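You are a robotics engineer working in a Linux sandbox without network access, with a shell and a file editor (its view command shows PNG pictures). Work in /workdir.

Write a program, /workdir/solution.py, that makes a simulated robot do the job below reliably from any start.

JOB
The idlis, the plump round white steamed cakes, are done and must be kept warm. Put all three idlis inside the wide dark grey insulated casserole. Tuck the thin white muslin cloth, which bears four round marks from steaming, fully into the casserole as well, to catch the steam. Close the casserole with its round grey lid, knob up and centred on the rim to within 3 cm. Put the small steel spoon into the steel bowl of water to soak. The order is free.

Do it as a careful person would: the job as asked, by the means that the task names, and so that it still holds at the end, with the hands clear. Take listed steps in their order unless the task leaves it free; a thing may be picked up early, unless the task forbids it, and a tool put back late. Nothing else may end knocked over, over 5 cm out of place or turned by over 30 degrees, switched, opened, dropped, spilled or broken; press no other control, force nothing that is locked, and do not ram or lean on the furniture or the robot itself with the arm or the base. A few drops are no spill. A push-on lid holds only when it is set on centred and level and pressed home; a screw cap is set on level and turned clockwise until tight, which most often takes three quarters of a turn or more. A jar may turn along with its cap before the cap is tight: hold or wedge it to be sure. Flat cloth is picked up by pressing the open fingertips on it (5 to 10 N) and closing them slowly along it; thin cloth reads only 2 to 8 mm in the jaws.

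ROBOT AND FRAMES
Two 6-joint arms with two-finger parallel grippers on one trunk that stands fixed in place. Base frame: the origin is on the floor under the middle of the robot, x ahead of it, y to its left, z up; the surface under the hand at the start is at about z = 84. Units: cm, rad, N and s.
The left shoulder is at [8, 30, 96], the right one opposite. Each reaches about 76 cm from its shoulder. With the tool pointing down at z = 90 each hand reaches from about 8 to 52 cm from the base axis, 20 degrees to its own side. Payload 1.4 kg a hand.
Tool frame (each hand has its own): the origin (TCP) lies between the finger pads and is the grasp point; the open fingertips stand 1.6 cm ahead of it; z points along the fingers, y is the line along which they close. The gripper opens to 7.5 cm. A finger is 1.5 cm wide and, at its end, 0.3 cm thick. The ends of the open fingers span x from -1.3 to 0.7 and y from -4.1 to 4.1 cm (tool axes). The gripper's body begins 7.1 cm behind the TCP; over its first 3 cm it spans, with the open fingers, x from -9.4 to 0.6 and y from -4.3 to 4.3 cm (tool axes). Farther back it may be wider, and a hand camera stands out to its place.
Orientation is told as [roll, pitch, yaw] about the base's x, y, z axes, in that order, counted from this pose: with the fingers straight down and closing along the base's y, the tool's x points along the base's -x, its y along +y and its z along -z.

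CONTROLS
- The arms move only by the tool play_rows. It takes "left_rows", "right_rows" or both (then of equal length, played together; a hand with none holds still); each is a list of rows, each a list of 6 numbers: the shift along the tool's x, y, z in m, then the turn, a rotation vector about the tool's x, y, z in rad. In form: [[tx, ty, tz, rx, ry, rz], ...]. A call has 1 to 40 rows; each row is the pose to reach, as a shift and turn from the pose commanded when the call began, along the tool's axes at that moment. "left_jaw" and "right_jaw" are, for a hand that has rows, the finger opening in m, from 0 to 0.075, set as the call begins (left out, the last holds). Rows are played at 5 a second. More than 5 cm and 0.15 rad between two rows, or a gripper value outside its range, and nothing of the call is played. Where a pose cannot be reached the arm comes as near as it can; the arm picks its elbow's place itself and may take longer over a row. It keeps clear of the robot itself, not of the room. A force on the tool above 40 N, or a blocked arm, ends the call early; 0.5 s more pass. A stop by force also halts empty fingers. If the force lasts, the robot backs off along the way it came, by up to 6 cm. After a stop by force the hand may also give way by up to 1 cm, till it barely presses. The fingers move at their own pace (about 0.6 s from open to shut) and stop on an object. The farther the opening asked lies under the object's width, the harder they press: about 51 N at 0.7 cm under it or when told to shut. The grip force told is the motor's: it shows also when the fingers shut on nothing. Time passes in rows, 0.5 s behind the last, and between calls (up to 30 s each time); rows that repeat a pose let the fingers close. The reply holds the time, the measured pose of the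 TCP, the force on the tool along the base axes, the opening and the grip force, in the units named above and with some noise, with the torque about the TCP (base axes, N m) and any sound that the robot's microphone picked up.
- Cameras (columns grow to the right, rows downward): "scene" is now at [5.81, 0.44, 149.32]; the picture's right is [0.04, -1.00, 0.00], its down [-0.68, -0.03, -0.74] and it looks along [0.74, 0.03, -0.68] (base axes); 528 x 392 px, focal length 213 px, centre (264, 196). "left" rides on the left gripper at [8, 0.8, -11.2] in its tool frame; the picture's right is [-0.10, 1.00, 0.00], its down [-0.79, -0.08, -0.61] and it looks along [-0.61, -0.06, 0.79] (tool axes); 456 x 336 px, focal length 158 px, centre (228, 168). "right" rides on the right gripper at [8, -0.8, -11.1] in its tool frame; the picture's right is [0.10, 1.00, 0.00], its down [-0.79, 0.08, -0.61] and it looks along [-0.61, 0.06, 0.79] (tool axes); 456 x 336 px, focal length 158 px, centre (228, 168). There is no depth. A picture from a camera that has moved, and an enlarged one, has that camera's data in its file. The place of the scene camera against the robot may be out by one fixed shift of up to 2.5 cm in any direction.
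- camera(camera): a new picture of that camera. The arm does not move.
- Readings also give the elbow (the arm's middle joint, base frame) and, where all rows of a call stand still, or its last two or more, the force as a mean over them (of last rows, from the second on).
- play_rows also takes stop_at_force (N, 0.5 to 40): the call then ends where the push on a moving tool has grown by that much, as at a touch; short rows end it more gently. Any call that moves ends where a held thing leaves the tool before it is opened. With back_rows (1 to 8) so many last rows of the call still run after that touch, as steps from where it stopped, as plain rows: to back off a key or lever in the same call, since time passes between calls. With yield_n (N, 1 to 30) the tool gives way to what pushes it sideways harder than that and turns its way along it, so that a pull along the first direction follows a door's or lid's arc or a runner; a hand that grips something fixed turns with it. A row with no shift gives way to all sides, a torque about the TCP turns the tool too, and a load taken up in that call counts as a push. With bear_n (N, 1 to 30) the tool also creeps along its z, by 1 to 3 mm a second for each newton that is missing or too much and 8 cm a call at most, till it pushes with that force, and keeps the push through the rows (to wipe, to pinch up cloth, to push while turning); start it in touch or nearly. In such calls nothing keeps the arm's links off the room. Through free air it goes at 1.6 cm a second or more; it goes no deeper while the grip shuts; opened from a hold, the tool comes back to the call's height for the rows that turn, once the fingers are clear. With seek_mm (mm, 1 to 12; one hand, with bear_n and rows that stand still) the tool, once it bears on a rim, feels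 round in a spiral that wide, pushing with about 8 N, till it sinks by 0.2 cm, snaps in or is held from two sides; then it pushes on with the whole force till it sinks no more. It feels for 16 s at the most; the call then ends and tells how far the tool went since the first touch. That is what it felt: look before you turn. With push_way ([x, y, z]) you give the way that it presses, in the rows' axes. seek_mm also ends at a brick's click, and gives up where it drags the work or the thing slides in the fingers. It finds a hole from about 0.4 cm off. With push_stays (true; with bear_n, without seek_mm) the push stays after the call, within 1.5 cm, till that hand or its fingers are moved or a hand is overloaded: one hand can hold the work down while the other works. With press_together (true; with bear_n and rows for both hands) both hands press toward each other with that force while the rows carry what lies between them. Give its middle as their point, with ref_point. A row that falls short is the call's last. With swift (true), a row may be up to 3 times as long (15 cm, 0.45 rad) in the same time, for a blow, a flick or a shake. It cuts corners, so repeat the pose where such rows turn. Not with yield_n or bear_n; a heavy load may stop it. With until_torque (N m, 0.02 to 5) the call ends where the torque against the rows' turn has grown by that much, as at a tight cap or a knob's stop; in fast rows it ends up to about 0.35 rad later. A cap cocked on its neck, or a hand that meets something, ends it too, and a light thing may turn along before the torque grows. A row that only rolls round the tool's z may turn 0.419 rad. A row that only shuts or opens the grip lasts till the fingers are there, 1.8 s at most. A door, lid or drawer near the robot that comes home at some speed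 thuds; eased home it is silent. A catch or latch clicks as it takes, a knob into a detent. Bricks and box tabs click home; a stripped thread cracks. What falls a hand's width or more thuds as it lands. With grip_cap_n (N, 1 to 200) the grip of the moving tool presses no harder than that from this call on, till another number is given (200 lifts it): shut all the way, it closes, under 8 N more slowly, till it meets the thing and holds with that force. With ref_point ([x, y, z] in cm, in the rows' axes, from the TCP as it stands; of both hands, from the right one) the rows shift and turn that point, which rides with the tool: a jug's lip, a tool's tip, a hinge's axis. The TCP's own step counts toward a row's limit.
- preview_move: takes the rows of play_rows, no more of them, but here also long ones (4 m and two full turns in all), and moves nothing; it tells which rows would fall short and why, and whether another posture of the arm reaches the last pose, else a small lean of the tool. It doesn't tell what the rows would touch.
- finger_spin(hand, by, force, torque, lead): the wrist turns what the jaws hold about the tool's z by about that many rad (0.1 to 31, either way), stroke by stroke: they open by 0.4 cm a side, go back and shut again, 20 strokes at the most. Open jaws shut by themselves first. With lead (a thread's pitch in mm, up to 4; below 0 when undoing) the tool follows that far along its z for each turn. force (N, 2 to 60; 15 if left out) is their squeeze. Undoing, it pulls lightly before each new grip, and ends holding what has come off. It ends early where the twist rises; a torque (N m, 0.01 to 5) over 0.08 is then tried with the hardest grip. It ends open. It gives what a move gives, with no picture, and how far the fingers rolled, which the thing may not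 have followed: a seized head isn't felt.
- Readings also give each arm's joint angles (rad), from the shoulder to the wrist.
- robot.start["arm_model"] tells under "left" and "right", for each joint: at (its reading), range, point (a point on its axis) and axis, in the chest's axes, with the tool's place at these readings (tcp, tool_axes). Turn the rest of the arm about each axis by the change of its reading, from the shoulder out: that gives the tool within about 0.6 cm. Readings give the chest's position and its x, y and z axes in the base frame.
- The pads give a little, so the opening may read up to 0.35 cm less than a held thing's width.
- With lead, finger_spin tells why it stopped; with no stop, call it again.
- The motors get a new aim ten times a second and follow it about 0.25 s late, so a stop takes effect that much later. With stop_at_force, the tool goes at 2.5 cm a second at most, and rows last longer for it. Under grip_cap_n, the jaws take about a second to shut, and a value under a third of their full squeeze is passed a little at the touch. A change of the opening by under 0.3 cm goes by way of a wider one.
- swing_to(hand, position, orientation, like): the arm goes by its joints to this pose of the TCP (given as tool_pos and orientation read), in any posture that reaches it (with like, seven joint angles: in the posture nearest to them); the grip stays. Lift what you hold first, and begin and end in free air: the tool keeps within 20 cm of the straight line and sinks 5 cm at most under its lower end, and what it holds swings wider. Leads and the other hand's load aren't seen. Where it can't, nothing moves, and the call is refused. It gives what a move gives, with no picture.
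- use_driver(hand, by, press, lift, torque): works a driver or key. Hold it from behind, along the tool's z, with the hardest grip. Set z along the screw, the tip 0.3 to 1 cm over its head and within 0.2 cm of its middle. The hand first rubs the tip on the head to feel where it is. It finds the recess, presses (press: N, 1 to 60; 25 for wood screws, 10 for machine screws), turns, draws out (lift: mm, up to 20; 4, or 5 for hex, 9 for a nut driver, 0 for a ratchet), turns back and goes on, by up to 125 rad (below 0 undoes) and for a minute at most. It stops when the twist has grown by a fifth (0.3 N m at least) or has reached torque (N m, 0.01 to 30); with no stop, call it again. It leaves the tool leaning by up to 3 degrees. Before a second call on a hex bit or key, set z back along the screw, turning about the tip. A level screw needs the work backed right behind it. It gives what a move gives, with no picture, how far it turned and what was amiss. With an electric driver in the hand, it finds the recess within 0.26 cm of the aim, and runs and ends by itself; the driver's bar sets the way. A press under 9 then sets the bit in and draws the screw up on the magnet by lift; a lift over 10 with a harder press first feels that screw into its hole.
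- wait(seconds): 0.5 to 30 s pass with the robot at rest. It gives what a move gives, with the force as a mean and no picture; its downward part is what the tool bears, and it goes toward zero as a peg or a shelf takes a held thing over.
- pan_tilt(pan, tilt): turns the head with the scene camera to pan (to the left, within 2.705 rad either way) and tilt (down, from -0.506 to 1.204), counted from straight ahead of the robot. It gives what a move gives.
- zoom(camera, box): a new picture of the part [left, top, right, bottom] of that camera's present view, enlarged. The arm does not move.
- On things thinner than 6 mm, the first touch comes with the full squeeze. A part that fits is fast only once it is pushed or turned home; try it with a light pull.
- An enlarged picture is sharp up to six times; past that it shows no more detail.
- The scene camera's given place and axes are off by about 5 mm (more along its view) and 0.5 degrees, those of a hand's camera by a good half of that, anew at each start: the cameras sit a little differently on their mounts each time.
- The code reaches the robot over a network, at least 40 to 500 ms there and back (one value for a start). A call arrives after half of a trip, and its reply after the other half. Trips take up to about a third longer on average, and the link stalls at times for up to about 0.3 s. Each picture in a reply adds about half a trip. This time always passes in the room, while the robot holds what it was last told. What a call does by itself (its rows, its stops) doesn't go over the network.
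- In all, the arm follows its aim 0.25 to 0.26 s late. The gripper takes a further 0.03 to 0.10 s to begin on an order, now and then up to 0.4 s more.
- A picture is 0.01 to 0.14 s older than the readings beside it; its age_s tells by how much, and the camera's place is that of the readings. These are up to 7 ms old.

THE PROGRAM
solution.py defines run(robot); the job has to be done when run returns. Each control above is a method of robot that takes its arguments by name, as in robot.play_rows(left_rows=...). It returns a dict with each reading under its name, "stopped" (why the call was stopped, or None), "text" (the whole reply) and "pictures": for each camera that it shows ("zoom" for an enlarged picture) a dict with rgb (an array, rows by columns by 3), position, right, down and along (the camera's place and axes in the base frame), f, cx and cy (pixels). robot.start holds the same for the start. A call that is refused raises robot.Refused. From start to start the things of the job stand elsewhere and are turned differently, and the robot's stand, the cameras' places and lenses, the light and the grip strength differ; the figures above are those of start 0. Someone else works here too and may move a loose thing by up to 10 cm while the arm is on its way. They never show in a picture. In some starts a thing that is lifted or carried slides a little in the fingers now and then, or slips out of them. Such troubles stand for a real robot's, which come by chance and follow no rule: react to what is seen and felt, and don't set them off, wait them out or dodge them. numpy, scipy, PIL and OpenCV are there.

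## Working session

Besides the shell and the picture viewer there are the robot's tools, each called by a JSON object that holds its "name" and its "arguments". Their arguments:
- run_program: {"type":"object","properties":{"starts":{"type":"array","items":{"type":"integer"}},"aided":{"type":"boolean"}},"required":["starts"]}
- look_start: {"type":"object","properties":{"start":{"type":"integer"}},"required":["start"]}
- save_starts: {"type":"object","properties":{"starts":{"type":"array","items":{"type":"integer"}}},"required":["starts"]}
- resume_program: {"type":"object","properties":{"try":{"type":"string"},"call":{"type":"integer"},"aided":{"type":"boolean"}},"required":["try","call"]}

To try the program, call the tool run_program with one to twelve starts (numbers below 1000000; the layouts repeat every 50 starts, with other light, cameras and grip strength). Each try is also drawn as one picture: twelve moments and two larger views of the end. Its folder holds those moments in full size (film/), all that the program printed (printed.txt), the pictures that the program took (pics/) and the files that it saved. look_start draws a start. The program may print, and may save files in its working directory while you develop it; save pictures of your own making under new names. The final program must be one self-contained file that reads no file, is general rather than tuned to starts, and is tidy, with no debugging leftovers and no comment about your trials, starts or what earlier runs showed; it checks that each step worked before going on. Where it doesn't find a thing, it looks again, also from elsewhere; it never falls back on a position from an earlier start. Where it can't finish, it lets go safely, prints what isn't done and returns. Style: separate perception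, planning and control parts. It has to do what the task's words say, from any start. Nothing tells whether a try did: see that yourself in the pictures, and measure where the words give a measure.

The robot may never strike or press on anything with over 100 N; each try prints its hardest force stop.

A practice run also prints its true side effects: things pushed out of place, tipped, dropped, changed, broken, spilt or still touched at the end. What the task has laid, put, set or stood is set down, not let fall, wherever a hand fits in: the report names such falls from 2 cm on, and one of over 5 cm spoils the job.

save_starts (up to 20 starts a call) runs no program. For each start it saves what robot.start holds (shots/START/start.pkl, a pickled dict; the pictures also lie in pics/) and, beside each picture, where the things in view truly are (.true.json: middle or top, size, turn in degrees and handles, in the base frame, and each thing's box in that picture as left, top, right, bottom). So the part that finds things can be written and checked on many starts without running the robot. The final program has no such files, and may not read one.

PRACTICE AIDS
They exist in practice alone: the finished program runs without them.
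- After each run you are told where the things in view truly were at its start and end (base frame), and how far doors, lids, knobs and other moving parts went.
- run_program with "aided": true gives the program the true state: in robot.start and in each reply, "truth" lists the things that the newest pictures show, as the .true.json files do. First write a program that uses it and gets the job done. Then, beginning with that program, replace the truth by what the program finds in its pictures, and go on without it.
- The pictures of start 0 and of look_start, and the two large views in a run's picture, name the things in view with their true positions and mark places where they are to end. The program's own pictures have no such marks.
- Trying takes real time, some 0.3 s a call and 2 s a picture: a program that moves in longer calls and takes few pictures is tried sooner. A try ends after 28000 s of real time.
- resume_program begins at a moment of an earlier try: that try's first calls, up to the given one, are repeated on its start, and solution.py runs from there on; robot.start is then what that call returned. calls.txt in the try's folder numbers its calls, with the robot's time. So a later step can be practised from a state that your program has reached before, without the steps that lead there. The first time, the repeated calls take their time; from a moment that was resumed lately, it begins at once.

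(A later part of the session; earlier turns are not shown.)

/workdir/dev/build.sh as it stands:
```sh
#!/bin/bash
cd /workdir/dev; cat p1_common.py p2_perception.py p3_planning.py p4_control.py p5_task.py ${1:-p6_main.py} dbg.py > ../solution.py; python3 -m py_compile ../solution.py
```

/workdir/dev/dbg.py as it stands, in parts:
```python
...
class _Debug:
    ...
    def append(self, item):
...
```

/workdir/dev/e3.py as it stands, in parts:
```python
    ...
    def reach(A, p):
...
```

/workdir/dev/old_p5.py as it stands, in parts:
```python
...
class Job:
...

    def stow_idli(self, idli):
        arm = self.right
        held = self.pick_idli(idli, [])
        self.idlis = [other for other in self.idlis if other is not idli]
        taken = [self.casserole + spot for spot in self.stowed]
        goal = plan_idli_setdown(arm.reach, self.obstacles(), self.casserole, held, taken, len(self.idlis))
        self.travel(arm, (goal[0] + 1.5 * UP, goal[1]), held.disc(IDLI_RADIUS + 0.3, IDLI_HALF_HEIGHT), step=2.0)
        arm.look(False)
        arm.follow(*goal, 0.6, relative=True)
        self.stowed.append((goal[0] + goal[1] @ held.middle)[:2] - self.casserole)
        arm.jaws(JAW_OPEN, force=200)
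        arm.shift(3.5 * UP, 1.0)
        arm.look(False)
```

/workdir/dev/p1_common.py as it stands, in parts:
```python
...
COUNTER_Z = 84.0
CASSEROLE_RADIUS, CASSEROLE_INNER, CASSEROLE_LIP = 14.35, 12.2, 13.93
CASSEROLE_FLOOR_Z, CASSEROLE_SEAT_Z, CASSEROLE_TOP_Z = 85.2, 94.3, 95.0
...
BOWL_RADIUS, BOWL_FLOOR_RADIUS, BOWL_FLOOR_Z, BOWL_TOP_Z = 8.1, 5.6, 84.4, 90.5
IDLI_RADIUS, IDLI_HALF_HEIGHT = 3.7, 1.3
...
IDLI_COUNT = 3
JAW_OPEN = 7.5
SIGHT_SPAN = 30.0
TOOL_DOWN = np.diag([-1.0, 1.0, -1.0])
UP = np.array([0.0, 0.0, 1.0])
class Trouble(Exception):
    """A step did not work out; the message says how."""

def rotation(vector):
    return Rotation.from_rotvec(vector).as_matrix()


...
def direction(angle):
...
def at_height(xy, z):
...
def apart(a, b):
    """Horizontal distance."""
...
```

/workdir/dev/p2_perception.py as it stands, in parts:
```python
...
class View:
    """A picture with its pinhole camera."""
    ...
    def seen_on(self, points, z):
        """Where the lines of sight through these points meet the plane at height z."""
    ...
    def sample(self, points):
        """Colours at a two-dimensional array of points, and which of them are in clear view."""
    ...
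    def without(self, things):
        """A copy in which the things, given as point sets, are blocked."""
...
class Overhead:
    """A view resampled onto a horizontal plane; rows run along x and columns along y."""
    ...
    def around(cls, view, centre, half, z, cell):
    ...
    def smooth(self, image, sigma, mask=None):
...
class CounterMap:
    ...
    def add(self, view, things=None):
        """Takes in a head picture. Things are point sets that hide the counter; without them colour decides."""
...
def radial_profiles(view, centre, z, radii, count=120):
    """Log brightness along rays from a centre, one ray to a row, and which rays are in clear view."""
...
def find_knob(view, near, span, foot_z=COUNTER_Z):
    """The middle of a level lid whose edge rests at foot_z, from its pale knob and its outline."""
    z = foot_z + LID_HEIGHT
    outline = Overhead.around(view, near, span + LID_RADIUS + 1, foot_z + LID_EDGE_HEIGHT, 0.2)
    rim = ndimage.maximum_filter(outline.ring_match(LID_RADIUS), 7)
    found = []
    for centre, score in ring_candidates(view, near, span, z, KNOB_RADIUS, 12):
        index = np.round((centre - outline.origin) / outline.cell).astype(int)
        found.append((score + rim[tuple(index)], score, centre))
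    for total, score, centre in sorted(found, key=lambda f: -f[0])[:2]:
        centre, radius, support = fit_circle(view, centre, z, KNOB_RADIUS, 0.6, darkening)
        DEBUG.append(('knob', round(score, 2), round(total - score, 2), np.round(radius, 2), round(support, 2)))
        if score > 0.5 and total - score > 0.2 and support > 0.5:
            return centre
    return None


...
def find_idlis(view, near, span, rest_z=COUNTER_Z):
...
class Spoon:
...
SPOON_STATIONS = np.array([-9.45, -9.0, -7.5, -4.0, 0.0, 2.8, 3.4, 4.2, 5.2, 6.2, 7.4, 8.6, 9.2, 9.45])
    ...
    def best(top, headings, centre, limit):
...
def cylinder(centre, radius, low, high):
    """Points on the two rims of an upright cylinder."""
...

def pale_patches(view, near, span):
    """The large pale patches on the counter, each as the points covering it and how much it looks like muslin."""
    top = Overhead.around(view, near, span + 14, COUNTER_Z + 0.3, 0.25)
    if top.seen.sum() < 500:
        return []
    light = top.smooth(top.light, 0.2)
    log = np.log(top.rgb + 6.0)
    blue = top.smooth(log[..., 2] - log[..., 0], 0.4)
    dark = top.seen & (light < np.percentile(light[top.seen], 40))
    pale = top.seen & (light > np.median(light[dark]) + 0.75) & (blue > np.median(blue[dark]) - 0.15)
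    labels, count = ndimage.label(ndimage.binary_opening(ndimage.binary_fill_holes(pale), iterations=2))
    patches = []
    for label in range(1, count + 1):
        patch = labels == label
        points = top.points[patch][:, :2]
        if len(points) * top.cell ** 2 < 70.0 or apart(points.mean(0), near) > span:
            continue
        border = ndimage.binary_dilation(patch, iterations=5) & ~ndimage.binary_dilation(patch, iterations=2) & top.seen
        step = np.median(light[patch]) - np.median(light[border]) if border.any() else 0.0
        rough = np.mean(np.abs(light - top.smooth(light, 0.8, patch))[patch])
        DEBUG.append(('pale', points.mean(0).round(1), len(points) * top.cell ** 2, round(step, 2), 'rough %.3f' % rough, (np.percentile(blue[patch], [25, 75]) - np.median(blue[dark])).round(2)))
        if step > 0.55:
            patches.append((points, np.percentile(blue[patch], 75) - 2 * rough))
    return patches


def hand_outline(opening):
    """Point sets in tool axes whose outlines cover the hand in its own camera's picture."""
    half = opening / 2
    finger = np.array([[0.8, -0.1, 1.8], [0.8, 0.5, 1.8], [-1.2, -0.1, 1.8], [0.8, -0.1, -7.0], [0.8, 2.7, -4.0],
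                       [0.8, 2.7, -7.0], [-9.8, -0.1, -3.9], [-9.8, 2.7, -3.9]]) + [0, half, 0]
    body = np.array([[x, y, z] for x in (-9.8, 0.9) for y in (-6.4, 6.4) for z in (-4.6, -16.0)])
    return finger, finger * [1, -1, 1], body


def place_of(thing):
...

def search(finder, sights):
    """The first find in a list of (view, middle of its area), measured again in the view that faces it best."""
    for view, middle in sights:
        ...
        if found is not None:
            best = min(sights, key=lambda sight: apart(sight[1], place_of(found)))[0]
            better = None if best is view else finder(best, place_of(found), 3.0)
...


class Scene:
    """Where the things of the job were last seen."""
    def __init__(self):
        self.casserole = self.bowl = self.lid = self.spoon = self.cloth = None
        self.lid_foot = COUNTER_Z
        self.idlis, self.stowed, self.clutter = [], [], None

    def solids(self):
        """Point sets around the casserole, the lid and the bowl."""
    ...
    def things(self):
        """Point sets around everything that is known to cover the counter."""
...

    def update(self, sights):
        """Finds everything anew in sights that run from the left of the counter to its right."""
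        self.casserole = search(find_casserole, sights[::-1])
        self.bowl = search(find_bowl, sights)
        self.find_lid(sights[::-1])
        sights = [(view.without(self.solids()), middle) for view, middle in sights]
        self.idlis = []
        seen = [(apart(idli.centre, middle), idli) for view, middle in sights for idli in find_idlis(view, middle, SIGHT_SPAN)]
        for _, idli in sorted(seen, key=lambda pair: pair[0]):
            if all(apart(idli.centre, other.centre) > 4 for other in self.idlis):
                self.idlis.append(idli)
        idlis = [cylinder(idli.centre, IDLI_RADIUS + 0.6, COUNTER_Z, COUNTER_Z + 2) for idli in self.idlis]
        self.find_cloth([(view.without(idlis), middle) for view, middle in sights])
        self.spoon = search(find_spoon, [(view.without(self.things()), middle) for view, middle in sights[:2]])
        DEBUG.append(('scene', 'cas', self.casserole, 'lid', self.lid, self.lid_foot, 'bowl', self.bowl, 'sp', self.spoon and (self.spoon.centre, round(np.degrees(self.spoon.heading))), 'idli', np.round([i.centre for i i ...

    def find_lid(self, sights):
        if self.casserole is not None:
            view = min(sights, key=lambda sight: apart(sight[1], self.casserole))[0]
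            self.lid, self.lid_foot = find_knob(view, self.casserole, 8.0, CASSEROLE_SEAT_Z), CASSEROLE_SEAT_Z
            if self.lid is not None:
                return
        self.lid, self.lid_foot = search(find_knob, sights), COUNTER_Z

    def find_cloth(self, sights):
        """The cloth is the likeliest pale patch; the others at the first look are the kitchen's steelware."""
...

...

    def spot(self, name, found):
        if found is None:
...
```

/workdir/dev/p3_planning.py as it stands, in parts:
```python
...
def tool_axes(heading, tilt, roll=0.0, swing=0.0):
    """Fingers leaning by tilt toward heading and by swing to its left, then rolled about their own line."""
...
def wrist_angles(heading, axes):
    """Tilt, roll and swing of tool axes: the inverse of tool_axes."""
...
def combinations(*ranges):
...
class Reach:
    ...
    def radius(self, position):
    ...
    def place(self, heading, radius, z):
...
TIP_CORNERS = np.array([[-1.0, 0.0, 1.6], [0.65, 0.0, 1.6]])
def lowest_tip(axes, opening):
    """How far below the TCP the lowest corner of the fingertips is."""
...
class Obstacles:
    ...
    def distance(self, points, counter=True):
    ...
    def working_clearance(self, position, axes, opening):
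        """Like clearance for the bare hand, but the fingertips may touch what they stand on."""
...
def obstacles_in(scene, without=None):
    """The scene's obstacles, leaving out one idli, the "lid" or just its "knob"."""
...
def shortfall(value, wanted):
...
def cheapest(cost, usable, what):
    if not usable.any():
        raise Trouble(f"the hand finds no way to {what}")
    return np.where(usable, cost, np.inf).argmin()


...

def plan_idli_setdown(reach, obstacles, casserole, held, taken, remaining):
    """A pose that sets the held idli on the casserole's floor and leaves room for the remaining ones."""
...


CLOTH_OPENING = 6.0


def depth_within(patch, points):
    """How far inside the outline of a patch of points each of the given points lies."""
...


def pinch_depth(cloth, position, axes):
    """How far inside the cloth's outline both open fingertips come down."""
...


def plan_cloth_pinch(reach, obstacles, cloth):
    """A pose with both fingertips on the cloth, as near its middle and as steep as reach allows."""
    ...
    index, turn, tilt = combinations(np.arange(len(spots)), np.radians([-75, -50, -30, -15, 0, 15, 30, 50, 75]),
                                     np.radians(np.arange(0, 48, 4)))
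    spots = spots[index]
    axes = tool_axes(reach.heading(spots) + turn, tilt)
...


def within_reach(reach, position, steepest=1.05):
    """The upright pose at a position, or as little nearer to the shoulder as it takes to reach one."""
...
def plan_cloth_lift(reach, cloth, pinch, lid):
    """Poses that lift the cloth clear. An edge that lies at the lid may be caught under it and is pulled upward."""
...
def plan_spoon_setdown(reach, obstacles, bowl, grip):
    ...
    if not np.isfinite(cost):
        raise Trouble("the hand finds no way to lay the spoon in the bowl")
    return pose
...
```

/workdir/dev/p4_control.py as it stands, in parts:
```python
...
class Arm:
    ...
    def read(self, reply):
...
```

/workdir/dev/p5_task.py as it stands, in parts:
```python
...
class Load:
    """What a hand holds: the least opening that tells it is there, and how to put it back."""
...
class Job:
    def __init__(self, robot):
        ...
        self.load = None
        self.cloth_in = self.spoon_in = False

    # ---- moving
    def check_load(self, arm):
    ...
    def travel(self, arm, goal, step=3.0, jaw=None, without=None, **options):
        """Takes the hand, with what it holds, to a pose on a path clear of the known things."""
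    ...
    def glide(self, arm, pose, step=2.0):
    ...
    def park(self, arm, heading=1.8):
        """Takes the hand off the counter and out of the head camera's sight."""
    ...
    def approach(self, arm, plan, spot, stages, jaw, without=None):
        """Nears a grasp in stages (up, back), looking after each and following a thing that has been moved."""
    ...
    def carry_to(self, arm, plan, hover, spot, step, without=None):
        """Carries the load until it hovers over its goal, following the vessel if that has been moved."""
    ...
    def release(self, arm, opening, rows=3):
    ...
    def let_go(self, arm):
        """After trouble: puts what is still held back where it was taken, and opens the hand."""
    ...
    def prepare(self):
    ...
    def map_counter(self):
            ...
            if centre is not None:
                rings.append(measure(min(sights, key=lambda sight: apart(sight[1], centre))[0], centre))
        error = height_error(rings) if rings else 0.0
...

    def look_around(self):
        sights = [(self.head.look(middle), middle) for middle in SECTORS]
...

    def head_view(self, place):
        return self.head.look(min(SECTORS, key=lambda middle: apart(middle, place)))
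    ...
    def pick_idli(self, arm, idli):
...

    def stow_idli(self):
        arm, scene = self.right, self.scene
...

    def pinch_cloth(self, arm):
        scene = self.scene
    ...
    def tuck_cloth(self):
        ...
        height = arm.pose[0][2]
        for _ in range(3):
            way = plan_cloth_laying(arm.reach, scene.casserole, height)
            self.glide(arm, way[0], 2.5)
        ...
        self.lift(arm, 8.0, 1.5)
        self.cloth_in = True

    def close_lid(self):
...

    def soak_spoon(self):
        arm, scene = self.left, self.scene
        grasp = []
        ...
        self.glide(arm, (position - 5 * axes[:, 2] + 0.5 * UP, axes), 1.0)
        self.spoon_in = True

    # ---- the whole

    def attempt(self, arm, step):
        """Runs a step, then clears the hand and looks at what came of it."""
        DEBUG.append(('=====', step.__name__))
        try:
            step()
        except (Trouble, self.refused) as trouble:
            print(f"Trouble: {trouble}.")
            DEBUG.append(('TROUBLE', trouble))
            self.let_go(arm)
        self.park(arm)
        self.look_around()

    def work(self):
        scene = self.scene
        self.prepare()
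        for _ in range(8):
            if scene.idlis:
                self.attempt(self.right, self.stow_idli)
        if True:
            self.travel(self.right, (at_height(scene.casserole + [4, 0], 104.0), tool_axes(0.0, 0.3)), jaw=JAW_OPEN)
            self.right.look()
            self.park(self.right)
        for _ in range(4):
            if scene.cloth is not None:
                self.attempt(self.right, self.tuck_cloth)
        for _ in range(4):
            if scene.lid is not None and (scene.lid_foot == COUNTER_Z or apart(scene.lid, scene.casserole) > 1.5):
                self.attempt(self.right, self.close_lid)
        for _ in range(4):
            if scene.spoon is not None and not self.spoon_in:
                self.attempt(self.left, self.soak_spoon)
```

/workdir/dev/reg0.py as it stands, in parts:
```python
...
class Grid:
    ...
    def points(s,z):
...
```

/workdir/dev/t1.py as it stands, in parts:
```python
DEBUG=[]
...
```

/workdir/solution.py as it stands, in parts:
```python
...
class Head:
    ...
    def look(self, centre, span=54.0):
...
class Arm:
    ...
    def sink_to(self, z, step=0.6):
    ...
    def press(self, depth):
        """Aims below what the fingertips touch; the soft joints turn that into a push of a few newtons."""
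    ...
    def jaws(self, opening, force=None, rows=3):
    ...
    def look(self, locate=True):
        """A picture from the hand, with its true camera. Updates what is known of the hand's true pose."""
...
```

View /workdir/pics/m.png

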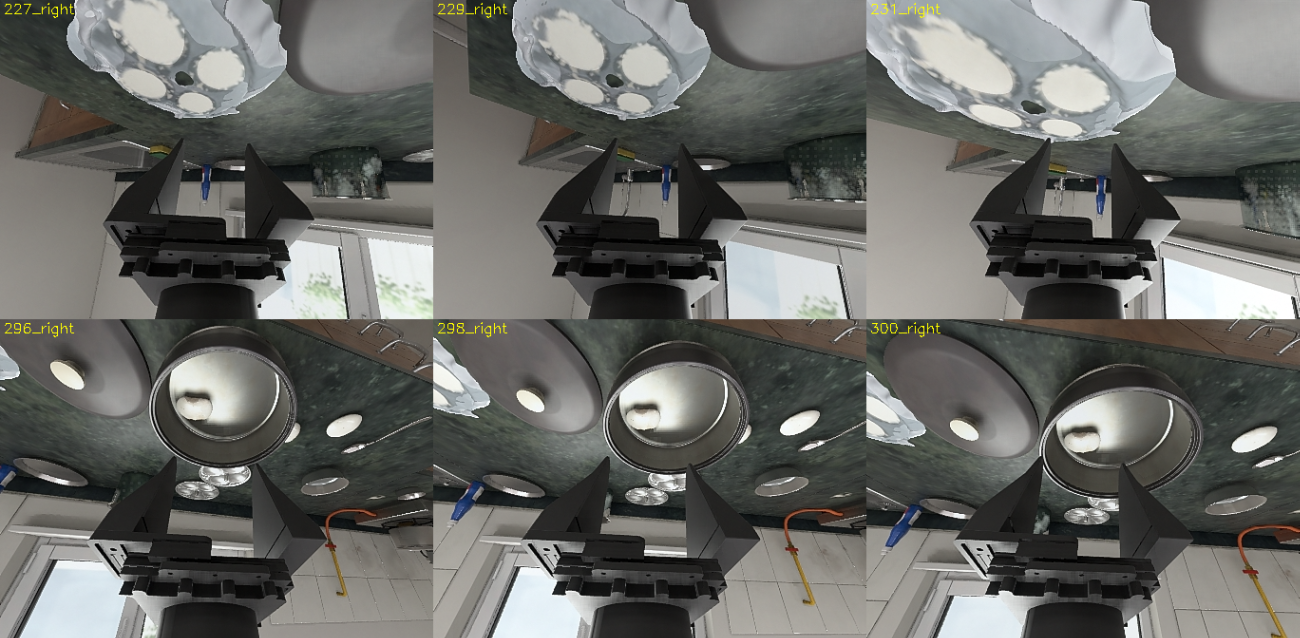

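```bash
cd /workdir/dev; ls ../runs | tr '\n' ' '; echo; sed 's/#[0-9]* /\n&/g' ../runs/014_start0/debug.txt | grep -E 'idli \[' | sed 's/^#[0-9]* *\(pic\)\? *//' | sed -n '1,22p' | cut -c1-90; grep -h 'knob' ../runs/013*/debug.txt | sed 's/#[0-9]* /\n&/g' | grep -E 'knob [0-9]' | cut -c1-80; cat ../runs/014_start0/printed.txt | tail -5; nproc
```

```text
002_start1 005_start1 006_start1 007_start0 007_start11 007_start17 007_start18 007_start2 007_start3 007_start4 007_start5 008_start1 009_start1 010_start1 011_start1 012_start1 013_start1 014_start0 
TRUE idli [40.0, -0.2, 85.3] 86.6
TRUE idli [52.0, 0.1, 85.3] 86.5
TRUE idli [45.8, 11.1, 85.3] 86.6
idli [45. 11.] 3.68 0.12 0.91 0.3
idli [51. 22.] 2.19 0.24 0.33 0.38
idli [45. 11.] 3.70 0.11 0.89 0.26
idli [39. -1.] 4.05 0.27 0.93 0.27
idli [51. -0.] 3.66 0.06 0.86 0.36
idli [51. 22.] 2.19 0.23 0.27 0.31
idli [81. -5.] 3.81 0.79 0.66 0.46
idli [ 45. -85.] 3.68 0.43 0.94 0.55
idli [ 53. -81.] 4.13 0.70 0.75 0.63
idli [ 38. -77.] 4.40 0.58 0.71 0.58
idli [ 47. -73.] 3.20 0.10 0.99 0.71
scene cas [ 46.94 -22.53] lid [ 46.62 -52.41] 84.00 bowl [67.91 26.23] sp (array([45.55, 2
idli [45. 11.] 3.78 0.09 0.94 0.24
idli [39. -1.] 4.07 0.28 0.97 0.24
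idli [51. -0.] 3.67 0.09 0.91 0.28
idli [39. -0.] 4.09 0.29 0.96 0.29
TRUE idli [50.7, -27.6, 98.7] 100.1
TRUE idli [50.6, -28.1, 86.8] 88.3
idli [45. 11.] 3.69 0.12 0.91 0.3
knob 0.93 0.68 2.41 1.00
knob 0.93 0.69 2.41 1.00
knob 0.93 0.71 2.40 1.00
Trouble: a thing is not where it was seen.
Trouble: a thing is not where it was seen.
Trouble: a thing is not where it was seen.
Trouble: a thing is not where it was seen.
Trouble: a thing is not where it was seen.
2
```

```bash
cd /workdir/dev; cp -r ../dev ../dev_bak_$(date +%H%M) 2>/dev/null; python3 - <<'E'
import re
p=open('p2_perception.py').read()
p=p.replace("if score > 0.5 and total - score > 0.2 and support > 0.5:","if score > 0.6 and total - score > 0.3 and support > 0.6:")
p=p.replace("dark = top.seen & (light < np.percentile(light[top.seen], 40))","dark = top.seen & (light < np.percentile(light[top.seen], 25))")
p=p.replace("pale = top.seen & (light > np.median(light[dark]) + 0.75)","pale = top.seen & (light > np.median(light[dark]) + 0.8)")
p=p.replace("patches.append((points, np.percentile(blue[patch], 75) - 2 * rough))",
 "patches.append((points, np.percentile(blue[patch], 75) - 2 * rough + min(len(points) * top.cell ** 2, 200) / 1000))")
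old=p[p.index("    def update(self, sights):"):p.index("    def find_cloth(self, sights):")]
new='''    def update(self, sights):
        """Finds everything anew in sights that run from the left of the counter to its right."""
        self.casserole = search(find_casserole, sights[::-1])
        self.bowl = search(find_bowl, sights)
        self.find_lid(sights[::-1])
        sights = [(view.without(self.solids()), middle) for view, middle in sights]
        self.find_cloth(sights)
        self.idlis = []
        sights = [(view.without(self.things()), middle) for view, middle in sights]
        seen = [(apart(idli.centre, middle), idli) for view, middle in sights for idli in find_idlis(view, middle, SIGHT_SPAN)]
        for _, idli in sorted(seen, key=lambda pair: pair[0]):
            if all(apart(idli.centre, other.centre) > 4 for other in self.idlis):
                self.idlis.append(idli)
        self.spoon = search(find_spoon, [(view.without(self.things()), middle) for view, middle in sights[:2]])
        DEBUG.append(('scene', 'cas', self.casserole, 'lid', self.lid, self.lid_foot, 'bowl', self.bowl, 'sp', self.spoon and (self.spoon.centre, round(np.degrees(self.spoon.heading))), 'idli', np.round([i.centre for i in self.idlis], 1).tolist(), 'cloth', None if self.cloth is None else self.cloth.mean(0)))

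    def find_lid(self, sights):
        """Looks for the lid on the counter and then on the casserole."""
        self.lid, self.lid_foot = None, COUNTER_Z
        self.lid = search(find_knob, [(view.without(self.solids()), middle) for view, middle in sights])
        if self.lid is None and self.casserole is not None:
            self.lid_foot = CASSEROLE_SEAT_Z
            self.lid = find_knob(facing(sights, self.casserole), self.casserole, 8.0, CASSEROLE_SEAT_Z)

'''
p=p.replace(old,new)
p=p.replace('''def search(finder, sights):''','''def facing(sights, place):
    """Of a list of (view, middle of its area), the view that shows a place best."""
    return min(sights, key=lambda sight: apart(sight[1], place))[0]


def search(finder, sights):''')
p=p.replace("best = min(sights, key=lambda sight: apart(sight[1], place_of(found)))[0]","best = facing(sights, place_of(found))")
p=p.replace('''def hand_outline(opening):''','''class Opening:
    """What a view shows in the plane of a vessel's rim, kept to tell later what has come into it or onto it."""

    def __init__(self, view, centre, radius, z):
        top = Overhead.around(view, centre, radius + 1.0, z, 0.2)
        self.view, self.centre, self.z, self.seen = view, centre, z, top.seen
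        self.offsets = top.points[..., :2] - centre
        self.colour = np.stack([top.smooth(np.log(top.rgb[..., c] + 20.0), 0.15) for c in range(3)], -1)

    def news(self, before, inner, outer, least):
        """Offsets of the cells in a ring that have grown brighter by least, or darker if least is below 0."""
        sign = np.sign(least)
        gain = (sign * self.colour - ndimage.maximum_filter(sign * before.colour, (5, 5, 1))).max(-1)
        radial = np.linalg.norm(self.offsets, axis=-1)
        changed = ndimage.binary_opening((gain > abs(least)) & self.seen & before.seen, iterations=1)
        return self.offsets[changed & (radial >= inner) & (radial < outer)]

    def arrival(self, before, radius, z):
        """The offset from the vessel's middle of what has come to lie in it at height z, or None."""
        cells = np.r_[self.news(before, 0, radius, 0.08), self.news(before, 0, radius, -0.08)]
        DEBUG.append(('arrival', round(len(cells) * 0.04, 1)))
        if len(cells) < 50:
            return None
        return self.view.seen_on(at_height(self.centre + np.median(cells, axis=0), self.z), z)[:2] - self.centre


def hand_outline(opening):''')
open('p2_perception.py','w').write(p)
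E
cat > t6.py <<'E'
exec(open('t1.py').read().split("if __name__")[0])
log=pickle.load(open('../runs/014_start0/log.pkl','rb'))
Z={i:View(o['pictures']['zoom']) for i,(n,kw,o) in enumerate(log) if n=='zoom' and kw['camera']=='scene'}
SECTORS = ((60.0, 30.0), (58.0, 0.0), (56.0, -32.0), (55.0, -70.0))
S=Scene()
prev=None
for ids in ([8,6,10,12],[29,31,33,35],[ i for i in Z if i>35][1:5],list(Z)[-4:]):
    DEBUG.clear(); t0=time.time()
    S.update([(Z[i],m) for i,m in zip(ids,SECTORS)])
    op=Opening(Z[ids[2]],S.casserole,CASSEROLE_RADIUS,95.)
    if prev: print('arr',op.arrival(prev,12.0,86.5),len(op.news(prev,12.4,14.3,0.3)))
    prev=op
    print(ids,round(time.time()-t0,1))
    for d in DEBUG: print('  ',*d)
E
python3 t6.py | cut -c1-220
```

```text
[8, 6, 10, 12] 3.8
   cas [ 41.7 -42.8] 0.27 14.06 0.71
   cas [ 47.4 -22.3] 0.95 14.1 1.0
   bowl 0.96 8.12 1.0
   knob 0.95 0.67 2.42 1.0
   pale [57.   0.3] 97.125 0.21 rough 0.054 [-0.05 -0.01]
   pale [57.9 -3.3] 125.125 0.15 rough 0.053 [-0.07 -0.01]
   pale [ 80.9 -12.9] 404.9375 1.1 rough 0.106 [-0.04 -0.03]
   pale [ 46.9 -78.1] 450.5 0.99 rough 0.075 [-0.03  0.05]
   idli [45. 10.] 3.7 0.13 0.91 0.3
   idli [51. 21.] 2.19 0.23 0.33 0.37
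   idli [45. 11.] 3.72 0.11 0.89 0.26
   idli [39. -1.] 4.08 0.27 0.93 0.28
   idli [51. -0.] 3.69 0.06 0.87 0.36
   idli [51. 22.] 2.19 0.24 0.26 0.3
   spoon 1.16
   scene cas [ 47.42 -22.26] lid [ 47.17 -52.01] 84.0 bowl [68.3  25.96] sp (array([45.8, 24.6]), 331) idli [[51.0, -0.4], [45.1, 10.8], [39.1, -0.5]] cloth [ 46.92 -78.15]Traceback (most recent call last):
  File "/workdir/dev/t6.py", line 11, in <module>
    if prev: print('arr',op.arrival(prev,12.0,86.5),len(op.news(prev,12.4,14.3,0.3)))
                         ~~~~~~~~~~^^^^^^^^^^^^^^^^
  File "<string>", line 517, in arrival
  File "<string>", line 510, in news
ValueError: operands could not be broadcast together with shapes (154,154,3) (154,153,3) 
```

```bash
cd /workdir/dev; sed -i 's/top = Overhead.around(view, centre, radius + 1.0, z, 0.2)/top = Overhead.around(view, centre, round(radius) + 2.0, z, 0.2)/' p2_perception.py; python3 t6.py | cut -c1-220 | grep -E 'arr|scene|pale|knob|^\['
```

```text
[8, 6, 10, 12] 5.1
   knob 0.95 0.67 2.42 1.0
   pale [57.   0.3] 97.125 0.21 rough 0.054 [-0.05 -0.01]
   pale [57.9 -3.3] 125.125 0.15 rough 0.053 [-0.07 -0.01]
   pale [ 80.9 -12.9] 404.9375 1.1 rough 0.106 [-0.04 -0.03]
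   pale [ 46.9 -78.1] 450.5 0.99 rough 0.075 [-0.03  0.05]
   scene cas [ 47.42 -22.26] lid [ 47.17 -52.01] 84.0 bowl [68.3  25.96] sp (array([45.8, 24.6]), 331) idli [[51.0, -0.4], [45.1, 10.8], [39.1, -0.5]] cloth [ 46.92 -78.15]
arr [ 4.08 -7.79] 7
[29, 31, 33, 35] 4.8
   knob 0.95 0.67 2.42 1.0
   pale [57.   0.3] 97.8125 0.2 rough 0.055 [-0.05 -0.01]
   pale [57.8 -3.3] 121.1875 0.15 rough 0.053 [-0.07 -0.01]
   pale [ 80.9 -12.9] 404.8125 1.1 rough 0.102 [-0.05 -0.03]
   pale [ 66.9 -44.4] 71.9375 0.05 rough 0.016 [-0.  0.]
   pale [ 46.9 -78.2] 450.1875 0.99 rough 0.075 [-0.03  0.05]
   scene cas [ 47.41 -22.26] lid [ 47.18 -52.02] 84.0 bowl [68.3  25.96] sp (array([45.85, 24.6 ]), 331) idli [[51.0, -0.4], [45.1, 10.8]] cloth [ 46.92 -78.15]
   arrival 93.8
arr None 0
[53, 55, 57, 59] 4.7
   knob 0.95 0.68 2.42 1.0
   pale [57.7  0.3] 89.0625 0.18 rough 0.051 [-0.04 -0.01]
   pale [58.5 -3.7] 111.5625 0.14 rough 0.050 [-0.07 -0.01]
   pale [ 80.9 -12.9] 405.5 1.1 rough 0.103 [-0.04 -0.02]
   pale [ 46.9 -78.2] 450.0 0.99 rough 0.075 [-0.03  0.05]
   scene cas [ 47.46 -22.36] lid [ 47.18 -52.01] 84.0 bowl [68.29 25.95] sp (array([45.85, 24.6 ]), 331) idli [[51.3, -0.7], [45.1, 10.8]] cloth [ 46.92 -78.16]
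   arrival 0.6
arr None 0
[334, 336, 338, 340] 7.1
   knob 0.95 0.67 2.43 1.0
   pale [57.8  0.2] 86.5 0.15 rough 0.045 [-0.04 -0.01]
   pale [58.6 -4. ] 105.3125 0.13 rough 0.053 [-0.07 -0.01]
   pale [ 80.9 -12.9] 404.9375 1.08 rough 0.103 [-0.04 -0.02]
   pale [ 46.9 -78.2] 449.75 0.99 rough 0.075 [-0.04  0.05]
   scene cas [ 47.45 -22.35] lid [ 47.18 -52.01] 84.0 bowl [68.29 25.96] sp None idli [[51.2, -1.6], [45.1, 10.8]] cloth [ 46.92 -78.16]
   arrival 0.0
```

```bash
cd /workdir/dev; python3 - <<'E'
p=open('p1_common.py').read()
p=p.replace('''def rotation(vector):''','''class Unseen(Trouble):
    """A thing is not in the pictures."""


class Unreachable(Trouble):
    """No pose of the arm does what is asked."""


def rotation(vector):''')
open('p1_common.py','w').write(p)

p=open('p2_perception.py').read()
old=p[p.index("class Opening:"):p.index("def hand_outline(opening):")]
new='''class Mouth:
    """What a view shows in the plane of a vessel's rim, kept to tell later what has come into it or onto it."""

    def __init__(self, view, centre, inner, outer, z):
        top = Overhead.around(view, centre, round(outer) + 1.0, z, 0.2)
        self.view, self.centre, self.z = view, centre, z
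        self.offsets = top.points[..., :2] - centre
        self.inside = top.seen & (np.linalg.norm(self.offsets, axis=-1) < inner - 0.3)
        self.colour = np.stack([top.smooth(np.log(top.rgb[..., c] + 20.0), 0.15) for c in range(3)], -1)
        self.angles, colours, self.rim_seen = radial_profiles(view, centre, z, np.linspace(inner + 0.1, outer, 24), 72)
        self.rim = np.log(colours.mean(-1) + 20.0).mean(1)

    def arrival(self, before, z):
        """The offset from the vessel's middle of what has come to lie in it at height z, or None."""
        change = np.maximum(self.colour - ndimage.maximum_filter(before.colour, (5, 5, 1)),
                            ndimage.minimum_filter(before.colour, (5, 5, 1)) - self.colour).max(-1)
        cells = self.offsets[ndimage.binary_opening(change > 0.08) & self.inside & before.inside]
        DEBUG.append(('arrival', round(len(cells) * 0.04, 1)))
        if len(cells) < 40:
            return None
        return self.view.seen_on(at_height(self.centre + np.median(cells, axis=0), self.z), z)[:2] - self.centre

    def draped(self, before):
        """The bearing at which something pale has come to lie on the rim, or None."""
        gain = ndimage.uniform_filter1d((self.rim - before.rim) * (self.rim_seen & before.rim_seen), 3, mode="wrap")
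        DEBUG.append(('draped', gain.max()))
        if gain.max() < 0.2:
            return None
        return self.angles[ndimage.uniform_filter1d(gain, 5, mode="wrap").argmax()]


'''
p=p.replace(old,new)
old=p[p.index("    def update(self, sights):"):p.index("    def find_cloth(self, sights):")]
new='''    def update(self, sights):
        """Finds things anew in sights that run from the left of the counter to its right."""
        self.sights = sights
        self.casserole = first(search(find_casserole, sights[::-1]), self.casserole)
        self.bowl = first(search(find_bowl, sights), self.bowl)
        self.find_lid(sights[::-1])
        self.find_cloth(self.uncovered(self.solids()))
        self.idlis = []
        seen = [(apart(idli.centre, middle), idli) for view, middle in self.uncovered(self.things())
                for idli in find_idlis(view, middle, SIGHT_SPAN)]
        for _, idli in sorted(seen, key=lambda pair: pair[0]):
            if all(apart(idli.centre, other.centre) > 4 for other in self.idlis):
                self.idlis.append(idli)
        DEBUG.append(('scene', 'cas', self.casserole, 'lid', self.lid, self.lid_foot, self.lid_seen, 'bowl', self.bowl, 'idli', np.round([i.centre for i in self.idlis], 1).tolist(), 'cloth', None if self.cloth is None else self.cloth.mean(0)))

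    def uncovered(self, things):
        return [(view.without(things), middle) for view, middle in self.sights]

    def find_spoon(self):
        self.spoon = search(find_spoon, self.uncovered(self.things()))

    def find_lid(self, sights):
        """Looks for the lid on the counter and then on the casserole. Unseen, it stays where it was."""
        vessel = [] if self.casserole is None else [cylinder(self.casserole, CASSEROLE_RADIUS, COUNTER_Z, CASSEROLE_TOP_Z)]
        lid, foot = search(find_knob, [(view.without(vessel), middle) for view, middle in sights]), COUNTER_Z
        if lid is None and vessel:
            lid, foot = find_knob(facing(sights, self.casserole), self.casserole, 10.0, CASSEROLE_SEAT_Z), CASSEROLE_SEAT_Z
        self.lid_seen = lid is not None
        if self.lid_seen:
            self.lid, self.lid_foot = lid, foot

    def closed(self):
        return self.lid_seen and self.lid_foot == CASSEROLE_SEAT_Z and apart(self.lid, self.casserole) < 1.5

    def casserole_mouth(self):
        view = facing(self.sights[:len(SECTORS)], self.casserole)
        return Mouth(view, self.casserole, CASSEROLE_INNER, CASSEROLE_RADIUS, CASSEROLE_TOP_Z)

    def bowl_mouth(self):
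        return Mouth(facing(self.sights[:len(SECTORS)], self.bowl), self.bowl, BOWL_RADIUS - 0.6, BOWL_RADIUS, BOWL_TOP_Z)

'''
p=p.replace(old,new)
p=p.replace('''        self.lid_foot = COUNTER_Z
        self.idlis, self.stowed, self.clutter = [], [], None''','''        self.lid_foot, self.lid_seen = COUNTER_Z, False
        self.idlis, self.stowed, self.clutter, self.sights = [], [], None, []''')
p=p.replace('''def facing(sights, place):''','''def first(*options):
    return next((option for option in options if option is not None), None)


def facing(sights, place):''')
open('p2_perception.py','w').write(p)

p=open('p1_common.py').read()
p=p.replace("SIGHT_SPAN = 30.0\n","SECTORS, SIGHT_SPAN = ((60.0, 30.0), (58.0, 0.0), (56.0, -32.0), (55.0, -70.0)), 30.0\n")
open('p1_common.py','w').write(p)

p=open('p3_planning.py').read()
p=p.replace('raise Trouble(f"the hand finds no way to {what}")','raise Unreachable(f"the hand finds no way to {what}")')
p=p.replace('raise Trouble("the hand finds no way to lay the spoon in the bowl")','raise Unreachable("the hand finds no way to lay the spoon in the bowl")')
old=p[p.index("def plan_idli_setdown("):p.index("CLOTH_OPENING = 6.0")]
new='''def idli_setdown(reach, obstacles, held, spots, floor_z, spot_costs):
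    """The best pose that sets the held idli down on one of the spots."""
    index, turn, tilt, swing = combinations(np.arange(len(spots)), np.radians(np.arange(-110, 111, 10)),
                                            np.radians(np.arange(-5, 36, 5)), np.radians([-10, 0, 10]))
    axes = tool_axes(reach.heading(spots[index]), tilt, turn, swing)
    slope = np.arccos(np.clip(axes[:, 2] @ held.normal, -1, 1))
    lift = np.hypot(IDLI_HALF_HEIGHT * np.cos(slope), IDLI_RADIUS * np.sin(slope))
    positions = at_height(spots[index], floor_z + lift) - axes @ held.middle
    positions[:, 2] = np.maximum(positions[:, 2], floor_z + 0.2 + lowest_tip(axes, JAW_OPEN))
    slack = reach.slack(positions, axes)
    keep = (slack > 0.02) & (slope < 0.8)
    index, axes, slope, positions, slack = (v[keep] for v in (index, axes, slope, positions, slack))
    room = np.minimum.reduce([obstacles.working_clearance(positions + rise * UP, axes, JAW_OPEN) for rise in (0, 3)])
    cost = spot_costs[index] + 3 * slope ** 2 + 6 * shortfall(slack, 0.12) + 2 * shortfall(room, 1.6) ** 2
    best = cheapest(cost, room > 0.3, "set an idli down")
    DEBUG.append(('idli put', spots[index[best]].round(1), 'slope', np.degrees(slope[best]).round(), np.degrees(wrist_angles(reach.heading(positions[best]), axes[best])).round(), 'slack', slack[best].round(2), 'room', room[best].round(1), 'cost', cost[best].round(2)))
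    return positions[best], axes[best]


def plan_idli_stowing(reach, scene, held):
    """A pose that sets the held idli on the casserole's floor and leaves room for the remaining ones."""
    bearing, out = combinations(np.radians(np.arange(0, 360, 15)), [1.5, 3.5, 5.0, 6.5])
    spots = scene.casserole + out[:, None] * direction(bearing + reach.heading(scene.casserole))
    cost = np.zeros(len(spots))
    for other in scene.stowed:
        cost += 0.6 * shortfall(apart(spots, scene.casserole + other), 8.8) ** 2
    remaining = IDLI_COUNT - 1 - len(scene.stowed)
    if remaining > 0:
        cost += 0.3 * shortfall(out, 5.0)
        cost += 0.03 * remaining * np.abs(reach.radius(spots) - reach.radius(scene.casserole) - 2.0)
    return idli_setdown(reach, obstacles_in(scene), held, spots, CASSEROLE_FLOOR_Z, cost)


def plan_idli_handover(reach, other_reach, scene, held):
    """A pose that sets the held idli on a free part of the counter near the other arm."""
    spots = np.c_[tuple(combinations(np.arange(46.0, 57.0, 2.5), np.arange(-12.0, 16.0, 2.5)))]
    obstacles = obstacles_in(scene)
    free = obstacles.distance(at_height(spots, COUNTER_Z + 0.5), counter=False)
    if scene.spoon is not None:
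        spine = scene.spoon.centre + np.outer(SPOON_STATIONS, direction(scene.spoon.heading))
        free = np.minimum(free, apart(spots[:, None], spine).min(1))
    cost = 0.3 * shortfall(free, 8.0) ** 2 + 0.15 * shortfall(50.0, other_reach.radius(spots)) + 50 * (free < IDLI_RADIUS + 1)
    return idli_setdown(reach, obstacles, held, spots, COUNTER_Z, cost)


'''
p=p.replace(old,new)
p=p.replace("np.radians(np.arange(0, 48, 4)))\n    spots = spots[index]","np.radians(np.arange(0, 64, 4)))\n    spots = spots[index]")
p=p.replace('''def within_reach(''','''RIM_OPENING = 4.0


def plan_rim_pinch(reach, casserole, bearing):
    """A pose with both fingertips on the casserole's rim, closing along it."""
    spot = at_height(casserole + (CASSEROLE_LIP - 0.3) * direction(bearing), CASSEROLE_TOP_Z + 0.1)
    flip, tilt, swing = combinations([0.0, np.pi], np.radians(np.arange(-50, 51, 5)), np.radians(np.arange(-30, 31, 5)))
    axes = tool_axes(bearing + flip, tilt, 0.0, swing)
    positions = spot - axes @ TIP_CORNERS.mean(0)
    slack = np.minimum(reach.slack(positions, axes), reach.slack(positions + 3 * UP, axes))
    best = cheapest(tilt ** 2 + 6 * swing ** 2 + 6 * shortfall(slack, 0.1), slack > 0.01, "pinch the cloth on the rim")
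    return positions[best], axes[best]


def within_reach(''')
open('p3_planning.py','w').write(p)

p=open('p5_task.py').read()
p=p.replace('''SECTORS = ((60.0, 30.0), (58.0, 0.0), (56.0, -32.0), (55.0, -70.0))


''','')
p=p.replace("        self.cloth_in = self.spoon_in = False\n","")
p=p.replace("measure(min(sights, key=lambda sight: apart(sight[1], centre))[0], centre)","measure(facing(sights, centre), centre)")
old=p[p.index("    def look_around(self):"):p.index("    def head_view(self, place):")]
new='''    def look_around(self, closely=False):
        """Finds things anew with the head camera and, if closely, also from hands held over the counter."""
        sights = [(self.head.look(middle), middle) for middle in SECTORS]
        for arm, headings in ((self.left, (0.1, -0.5)), (self.right, (0.4, -0.2, -0.8))) if closely else ():
            for heading in headings:
                self.travel(arm, within_reach(arm.reach, arm.reach.place(heading, 62.0, 108.0)), 4.0, JAW_OPEN, lowest=108.0)
                sights.append((arm.look(), arm.pose[0][:2]))
            self.park(arm)
        self.scene.update(sights)
        for view, _ in sights[:len(SECTORS)]:
            self.counter.add(view, self.scene.things())

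'''
p=p.replace(old,new)
old=p[p.index("    def stow_idli(self):"):p.index("    def pinch_cloth(self, arm):")]
new='''    def stow_idli(self, idli):
        """Sets an idli down in the casserole and tells where, counted from its middle."""
        arm, scene = self.right, self.scene
        self.head_view(scene.casserole)
        held = self.pick_idli(arm, idli)
        position, axes = self.carry_to(
            arm, lambda: plan_idli_stowing(arm.reach, scene, held),
            lambda position, axes: (at_height(position, CASSEROLE_TOP_Z + 5.0), axes), self.spot_casserole, 3.5)
        self.travel(arm, (position, axes), 2.5, margin=1.0)
        self.release(arm, JAW_OPEN)
        return (position + axes @ held.middle)[:2] - scene.casserole

    def hand_over_idli(self, idli):
        """The left hand brings an idli that the right hand cannot grasp nearer to it."""
        arm, scene = self.left, self.scene
        scene.find_spoon()
        held = self.pick_idli(arm, idli)
        position, axes = plan_idli_handover(arm.reach, self.right.reach, scene, held)
        self.travel(arm, (position, axes), 2.5, margin=1.5, lowest=COUNTER_Z + 6)
        self.release(arm, JAW_OPEN)
        self.lift(arm, 4.0, 1.5)

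'''
p=p.replace(old,new)
old=p[p.index("    def pinch_cloth(self, arm):"):p.index("        for _ in range(3):\n            way = plan_cloth_laying")]
new='''    def pinch(self, arm, position, axes):
        """Presses the open fingertips on the cloth and gathers a fold between them."""
        self.glide(arm, (position + 0.5 * UP, axes), 1.0)
        arm.sink_to(position[2])
        arm.press(3.5)
        for _ in range(4):
            if arm.opening > 0.9:
                arm.jaws(0.0, force=6.0, rows=2)
        arm.jaws(0.0, force=200, rows=2)
        self.load = Load("cloth", 0.08, (position + UP, axes))
        self.check_load(arm)

    def tuck_cloth(self):
        arm, scene = self.right, self.scene
        position, axes = self.approach(arm, lambda: plan_cloth_pinch(arm.reach, obstacles_in(scene), scene.cloth),
                                       scene.spot_cloth, [(6.0, 9.0), (3.0, 2.0)], CLOTH_OPENING)
        self.pinch(arm, position, axes)
        for pose in plan_cloth_lift(arm.reach, scene.cloth, position + axes @ TIP_CORNERS[1], scene.lid):
            self.glide(arm, pose, 1.5)
        self.lay_cloth(arm)

    def tuck_cloth_from_rim(self, bearing):
        arm, scene = self.right, self.scene
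        self.head_view(scene.casserole)
        position, axes = self.approach(arm, lambda: plan_rim_pinch(arm.reach, scene.casserole, bearing),
                                       self.spot_casserole, [(5.0, 2.0)], RIM_OPENING)
        self.pinch(arm, position, axes)
        for rise in (8.0, 21.0):
            self.glide(arm, within_reach(arm.reach, position + rise * UP), 1.5)
        self.lay_cloth(arm)

    def lay_cloth(self, arm):
        scene, height = self.scene, arm.pose[0][2]
'''
p=p.replace(old,new)
p=p.replace("        self.cloth_in = True\n","").replace("        self.spoon_in = True\n","")
old=p[p.index("    # ---- the whole"):]
new='''    # ---- the whole

    def attempt(self, arm, step, *arguments):
        """Runs a step, clears the hand and looks at what came of it. Gives the step's result or its trouble."""
        DEBUG.append(('=====', step.__name__))
        try:
            outcome = step(*arguments)
        except (Trouble, self.refused) as trouble:
            print(f"Trouble: {trouble}.")
            DEBUG.append(('TROUBLE', trouble))
            outcome = trouble
            self.let_go(arm)
        self.park(arm)
        self.look_around()
        return outcome

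    def require(self, what, seen):
        """Looks again, also from the hands, for a thing that seen() does not confirm."""
        for closely in (False, True, None):
            if seen():
                return
            if closely is None:
                raise Unseen(f"{what} cannot be found")
            DEBUG.append(('REQUIRE', what, closely))
            self.look_around(closely)

    def stow_idlis(self):
        scene = self.scene
        self.require("the casserole", lambda: scene.casserole is not None)
        failures = 0
        while len(scene.stowed) < IDLI_COUNT:
            if failures > 6:
                raise Trouble("an idli could not be moved")
            self.require("an idli", lambda: scene.idlis)
            before, count = scene.casserole_mouth(), len(scene.idlis)
            idli = sorted(scene.idlis, key=lambda idli: self.right.reach.radius(idli.centre))[failures // 2 % count]
            outcome = self.attempt(self.right, self.stow_idli, idli)
            arrival = scene.casserole_mouth().arrival(before, CASSEROLE_FLOOR_Z + IDLI_HALF_HEIGHT)
            if arrival is not None and not isinstance(outcome, Exception):
                scene.stowed.append(outcome)
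            elif arrival is not None and len(scene.idlis) < count:
                scene.stowed.append(arrival)
            else:
                failures += 1
                if isinstance(outcome, Unreachable) and scene.idlis:
                    self.attempt(self.left, self.hand_over_idli, min(scene.idlis, key=lambda i: apart(i.centre, idli.centre)))

    def stow_cloth(self):
        scene = self.scene
        self.require("the casserole", lambda: scene.casserole is not None)
        before = scene.casserole_mouth()
        for attempts_left in range(6, -1, -1):
            mouth = scene.casserole_mouth()
            bearing = mouth.draped(before)
            if bearing is None and scene.cloth is None and mouth.arrival(before, CASSEROLE_FLOOR_Z) is not None:
                return
            if not attempts_left:
                raise Trouble("the cloth is not fully inside")
            if bearing is not None:
                self.attempt(self.right, self.tuck_cloth_from_rim, bearing)
            else:
                self.require("the cloth", lambda: scene.cloth is not None)
                self.attempt(self.right, self.tuck_cloth)

    def close_casserole(self):
        scene = self.scene
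        self.require("the casserole", lambda: scene.casserole is not None)
        for _ in range(5):
            self.require("the lid", lambda: scene.lid_seen)
            if not scene.closed():
                self.attempt(self.right, self.close_lid)
            if scene.closed():
                return
        raise Trouble("the lid does not sit centred on the rim")

    def soak_spoon(self):
        scene = self.scene

        def on_counter():
            scene.find_spoon()
            return scene.spoon is not None

        self.require("the bowl", lambda: scene.bowl is not None)
        before = scene.bowl_mouth()
        for _ in range(6):
            self.require("the spoon", on_counter)
            self.attempt(self.left, self.lay_spoon)
            if scene.bowl_mouth().arrival(before, BOWL_FLOOR_Z) is not None and not on_counter():
                return
        raise Trouble("the spoon could not be laid in the bowl")

    def work(self):
        self.prepare()
        undone = []
        for goal, part in (("idlis in the casserole", self.stow_idlis), ("cloth in the casserole", self.stow_cloth),
                           ("casserole closed", self.close_casserole), ("spoon in the water", self.soak_spoon)):
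            try:
                part()
            except (Trouble, self.refused) as trouble:
                undone.append(f"{goal} ({trouble})")
        print("Not done: " + "; ".join(undone) + "." if undone else "The job is done.")
'''
p=p.replace(old,new)
p=p.replace('''    def soak_spoon(self):
        arm, scene = self.left, self.scene''','''    def lay_spoon(self):
        arm, scene = self.left, self.scene''')
open('p5_task.py','w').write(p)

p=open('p2_perception.py').read()
p=p.replace('''    def spot(self, name, found):''','''    def spot_cloth(self, view):
        """From close by only a part of the cloth shows, so it counts as moved only if that lies outside its outline."""
        patches = pale_patches(view.without(self.solids()), place_of(self.cloth), 16.0)
        if not patches:
            middle = view.sample(at_height(self.cloth[None, ::20], COUNTER_Z))
            return 0.0 if middle[1].any() and np.median(middle[0][middle[1]]) > 110 else None
        seen = max((points for points, _ in patches), key=len)
        stray = np.mean(depth_within(self.cloth, seen) < -1.5)
        DEBUG.append(('cloth stray', stray, len(seen) / len(self.cloth)))
        return self.spot("cloth", seen) if stray > 0.08 else 0.0

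    def spot(self, name, found):''')
q=open('p3_planning.py').read()
dw=q[q.index("def depth_within("):q.index("def pinch_depth(")]
q=q.replace(dw,'')
p=p.replace("def pale_patches(",dw+"def pale_patches(")
open('p2_perception.py','w').write(p); open('p3_planning.py','w').write(q)
E
./build.sh; sed -i 's/^    DEBUG.append((.idli., centre.round(0)/    if 0: DEBUG.append(("idli", centre.round(0)/' p2_perception.py; ./build.sh; python3 -m pyflakes ../solution.py 2>/dev/null | head
```

```text
(no output)
```

{"name": "run_program", "arguments": {"starts": [0], "aided": true}}

```text
start 0: the program ran to its end; ended at 708 s after 301 calls; force stops 0; side effects: none; picture: runs/015_start0/film.png
truly, at the start (base frame, cm): idli middle [40.0, -0.2, 85.3]; casserole top [48.0, -22.0, 85.2], turned -90.0 degrees; idli middle [52.0, 0.1, 85.3]; idli middle [45.8, 11.1, 85.3]; casserole lid middle [48.0, -52.0, 86.9], turned -90.0 degrees; spoon middle [46.5, 25.1, 84.9], turned -30.0 degrees; water bowl top [69.2, 26.4, 84.4], turned -38.0 degrees; insulated casserole middle [48.0, -22.0, 89.5], turned -90.0 degrees; top drawer middle [56.2, 32.5, 71.5], slid to 0.0 (shut 0.0, open 46.5); water bowl middle [69.2, 26.4, 87.2], turned -38.0 degrees; second drawer middle [56.2, 32.5, 57.2], slid to 0.0 (shut 0.0, open 46.5); small idli plate middle [79.6, -12.1, 86.2], turned -90.0 degrees; left steelware cupboard door middle [36.8, -22.6, 44.8], turned to 0.0 degrees (shut 0.0, open 108.0)
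truly, at the end (base frame, cm): idli middle [42.5, -22.6, 86.6]; casserole lid middle [49.0, -21.5, 97.8], turned -53.0 degrees; casserole rim top [48.0, -22.0, 94.3], turned -90.0 degrees; spoon middle [68.8, 22.5, 88.9], turned 82.0 degrees; water bowl top [69.2, 26.4, 84.4], turned -38.0 degrees
truly, parts that move: top drawer slides from 0 (shut) to 465 (open) mm: 0 at the start, 0 to 0 on the way, 0 at the end; second drawer slides from 0 (shut) to 465 (open) mm: 0 at the start, 0 to 0 on the way, 0 at the end; left steelware cupboard door turns from 0 (shut) to 108 (open) degrees: 0 at the start, 0 to 0 on the way, 0 at the end; right steelware cupboard door turns from 0 (shut) to 108 (open) degrees: 0 at the start, 0 to 0 on the way, 0 at the end; third drawer slides from 0 (shut) to 465 (open) mm: 0 at the start, 0 to 0 on the way, 0 at the end
Trouble: the vessel does not stay in its place.
Trouble: the vessel does not stay in its place.
Trouble: the lid is not in the fingers.
Trouble: the hand finds no way to carry the spoon to the bowl.
Trouble: the hand finds no way to carry the spoon to the bowl.
Trouble: the hand finds no way to carry the spoon to the bowl.
Trouble: the hand finds no way to carry the spoon to the bowl.
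Trouble: the hand finds no way to carry the spoon to the bowl.
Not done: spoon in the water (the spoon could not be laid in the bowl).
```

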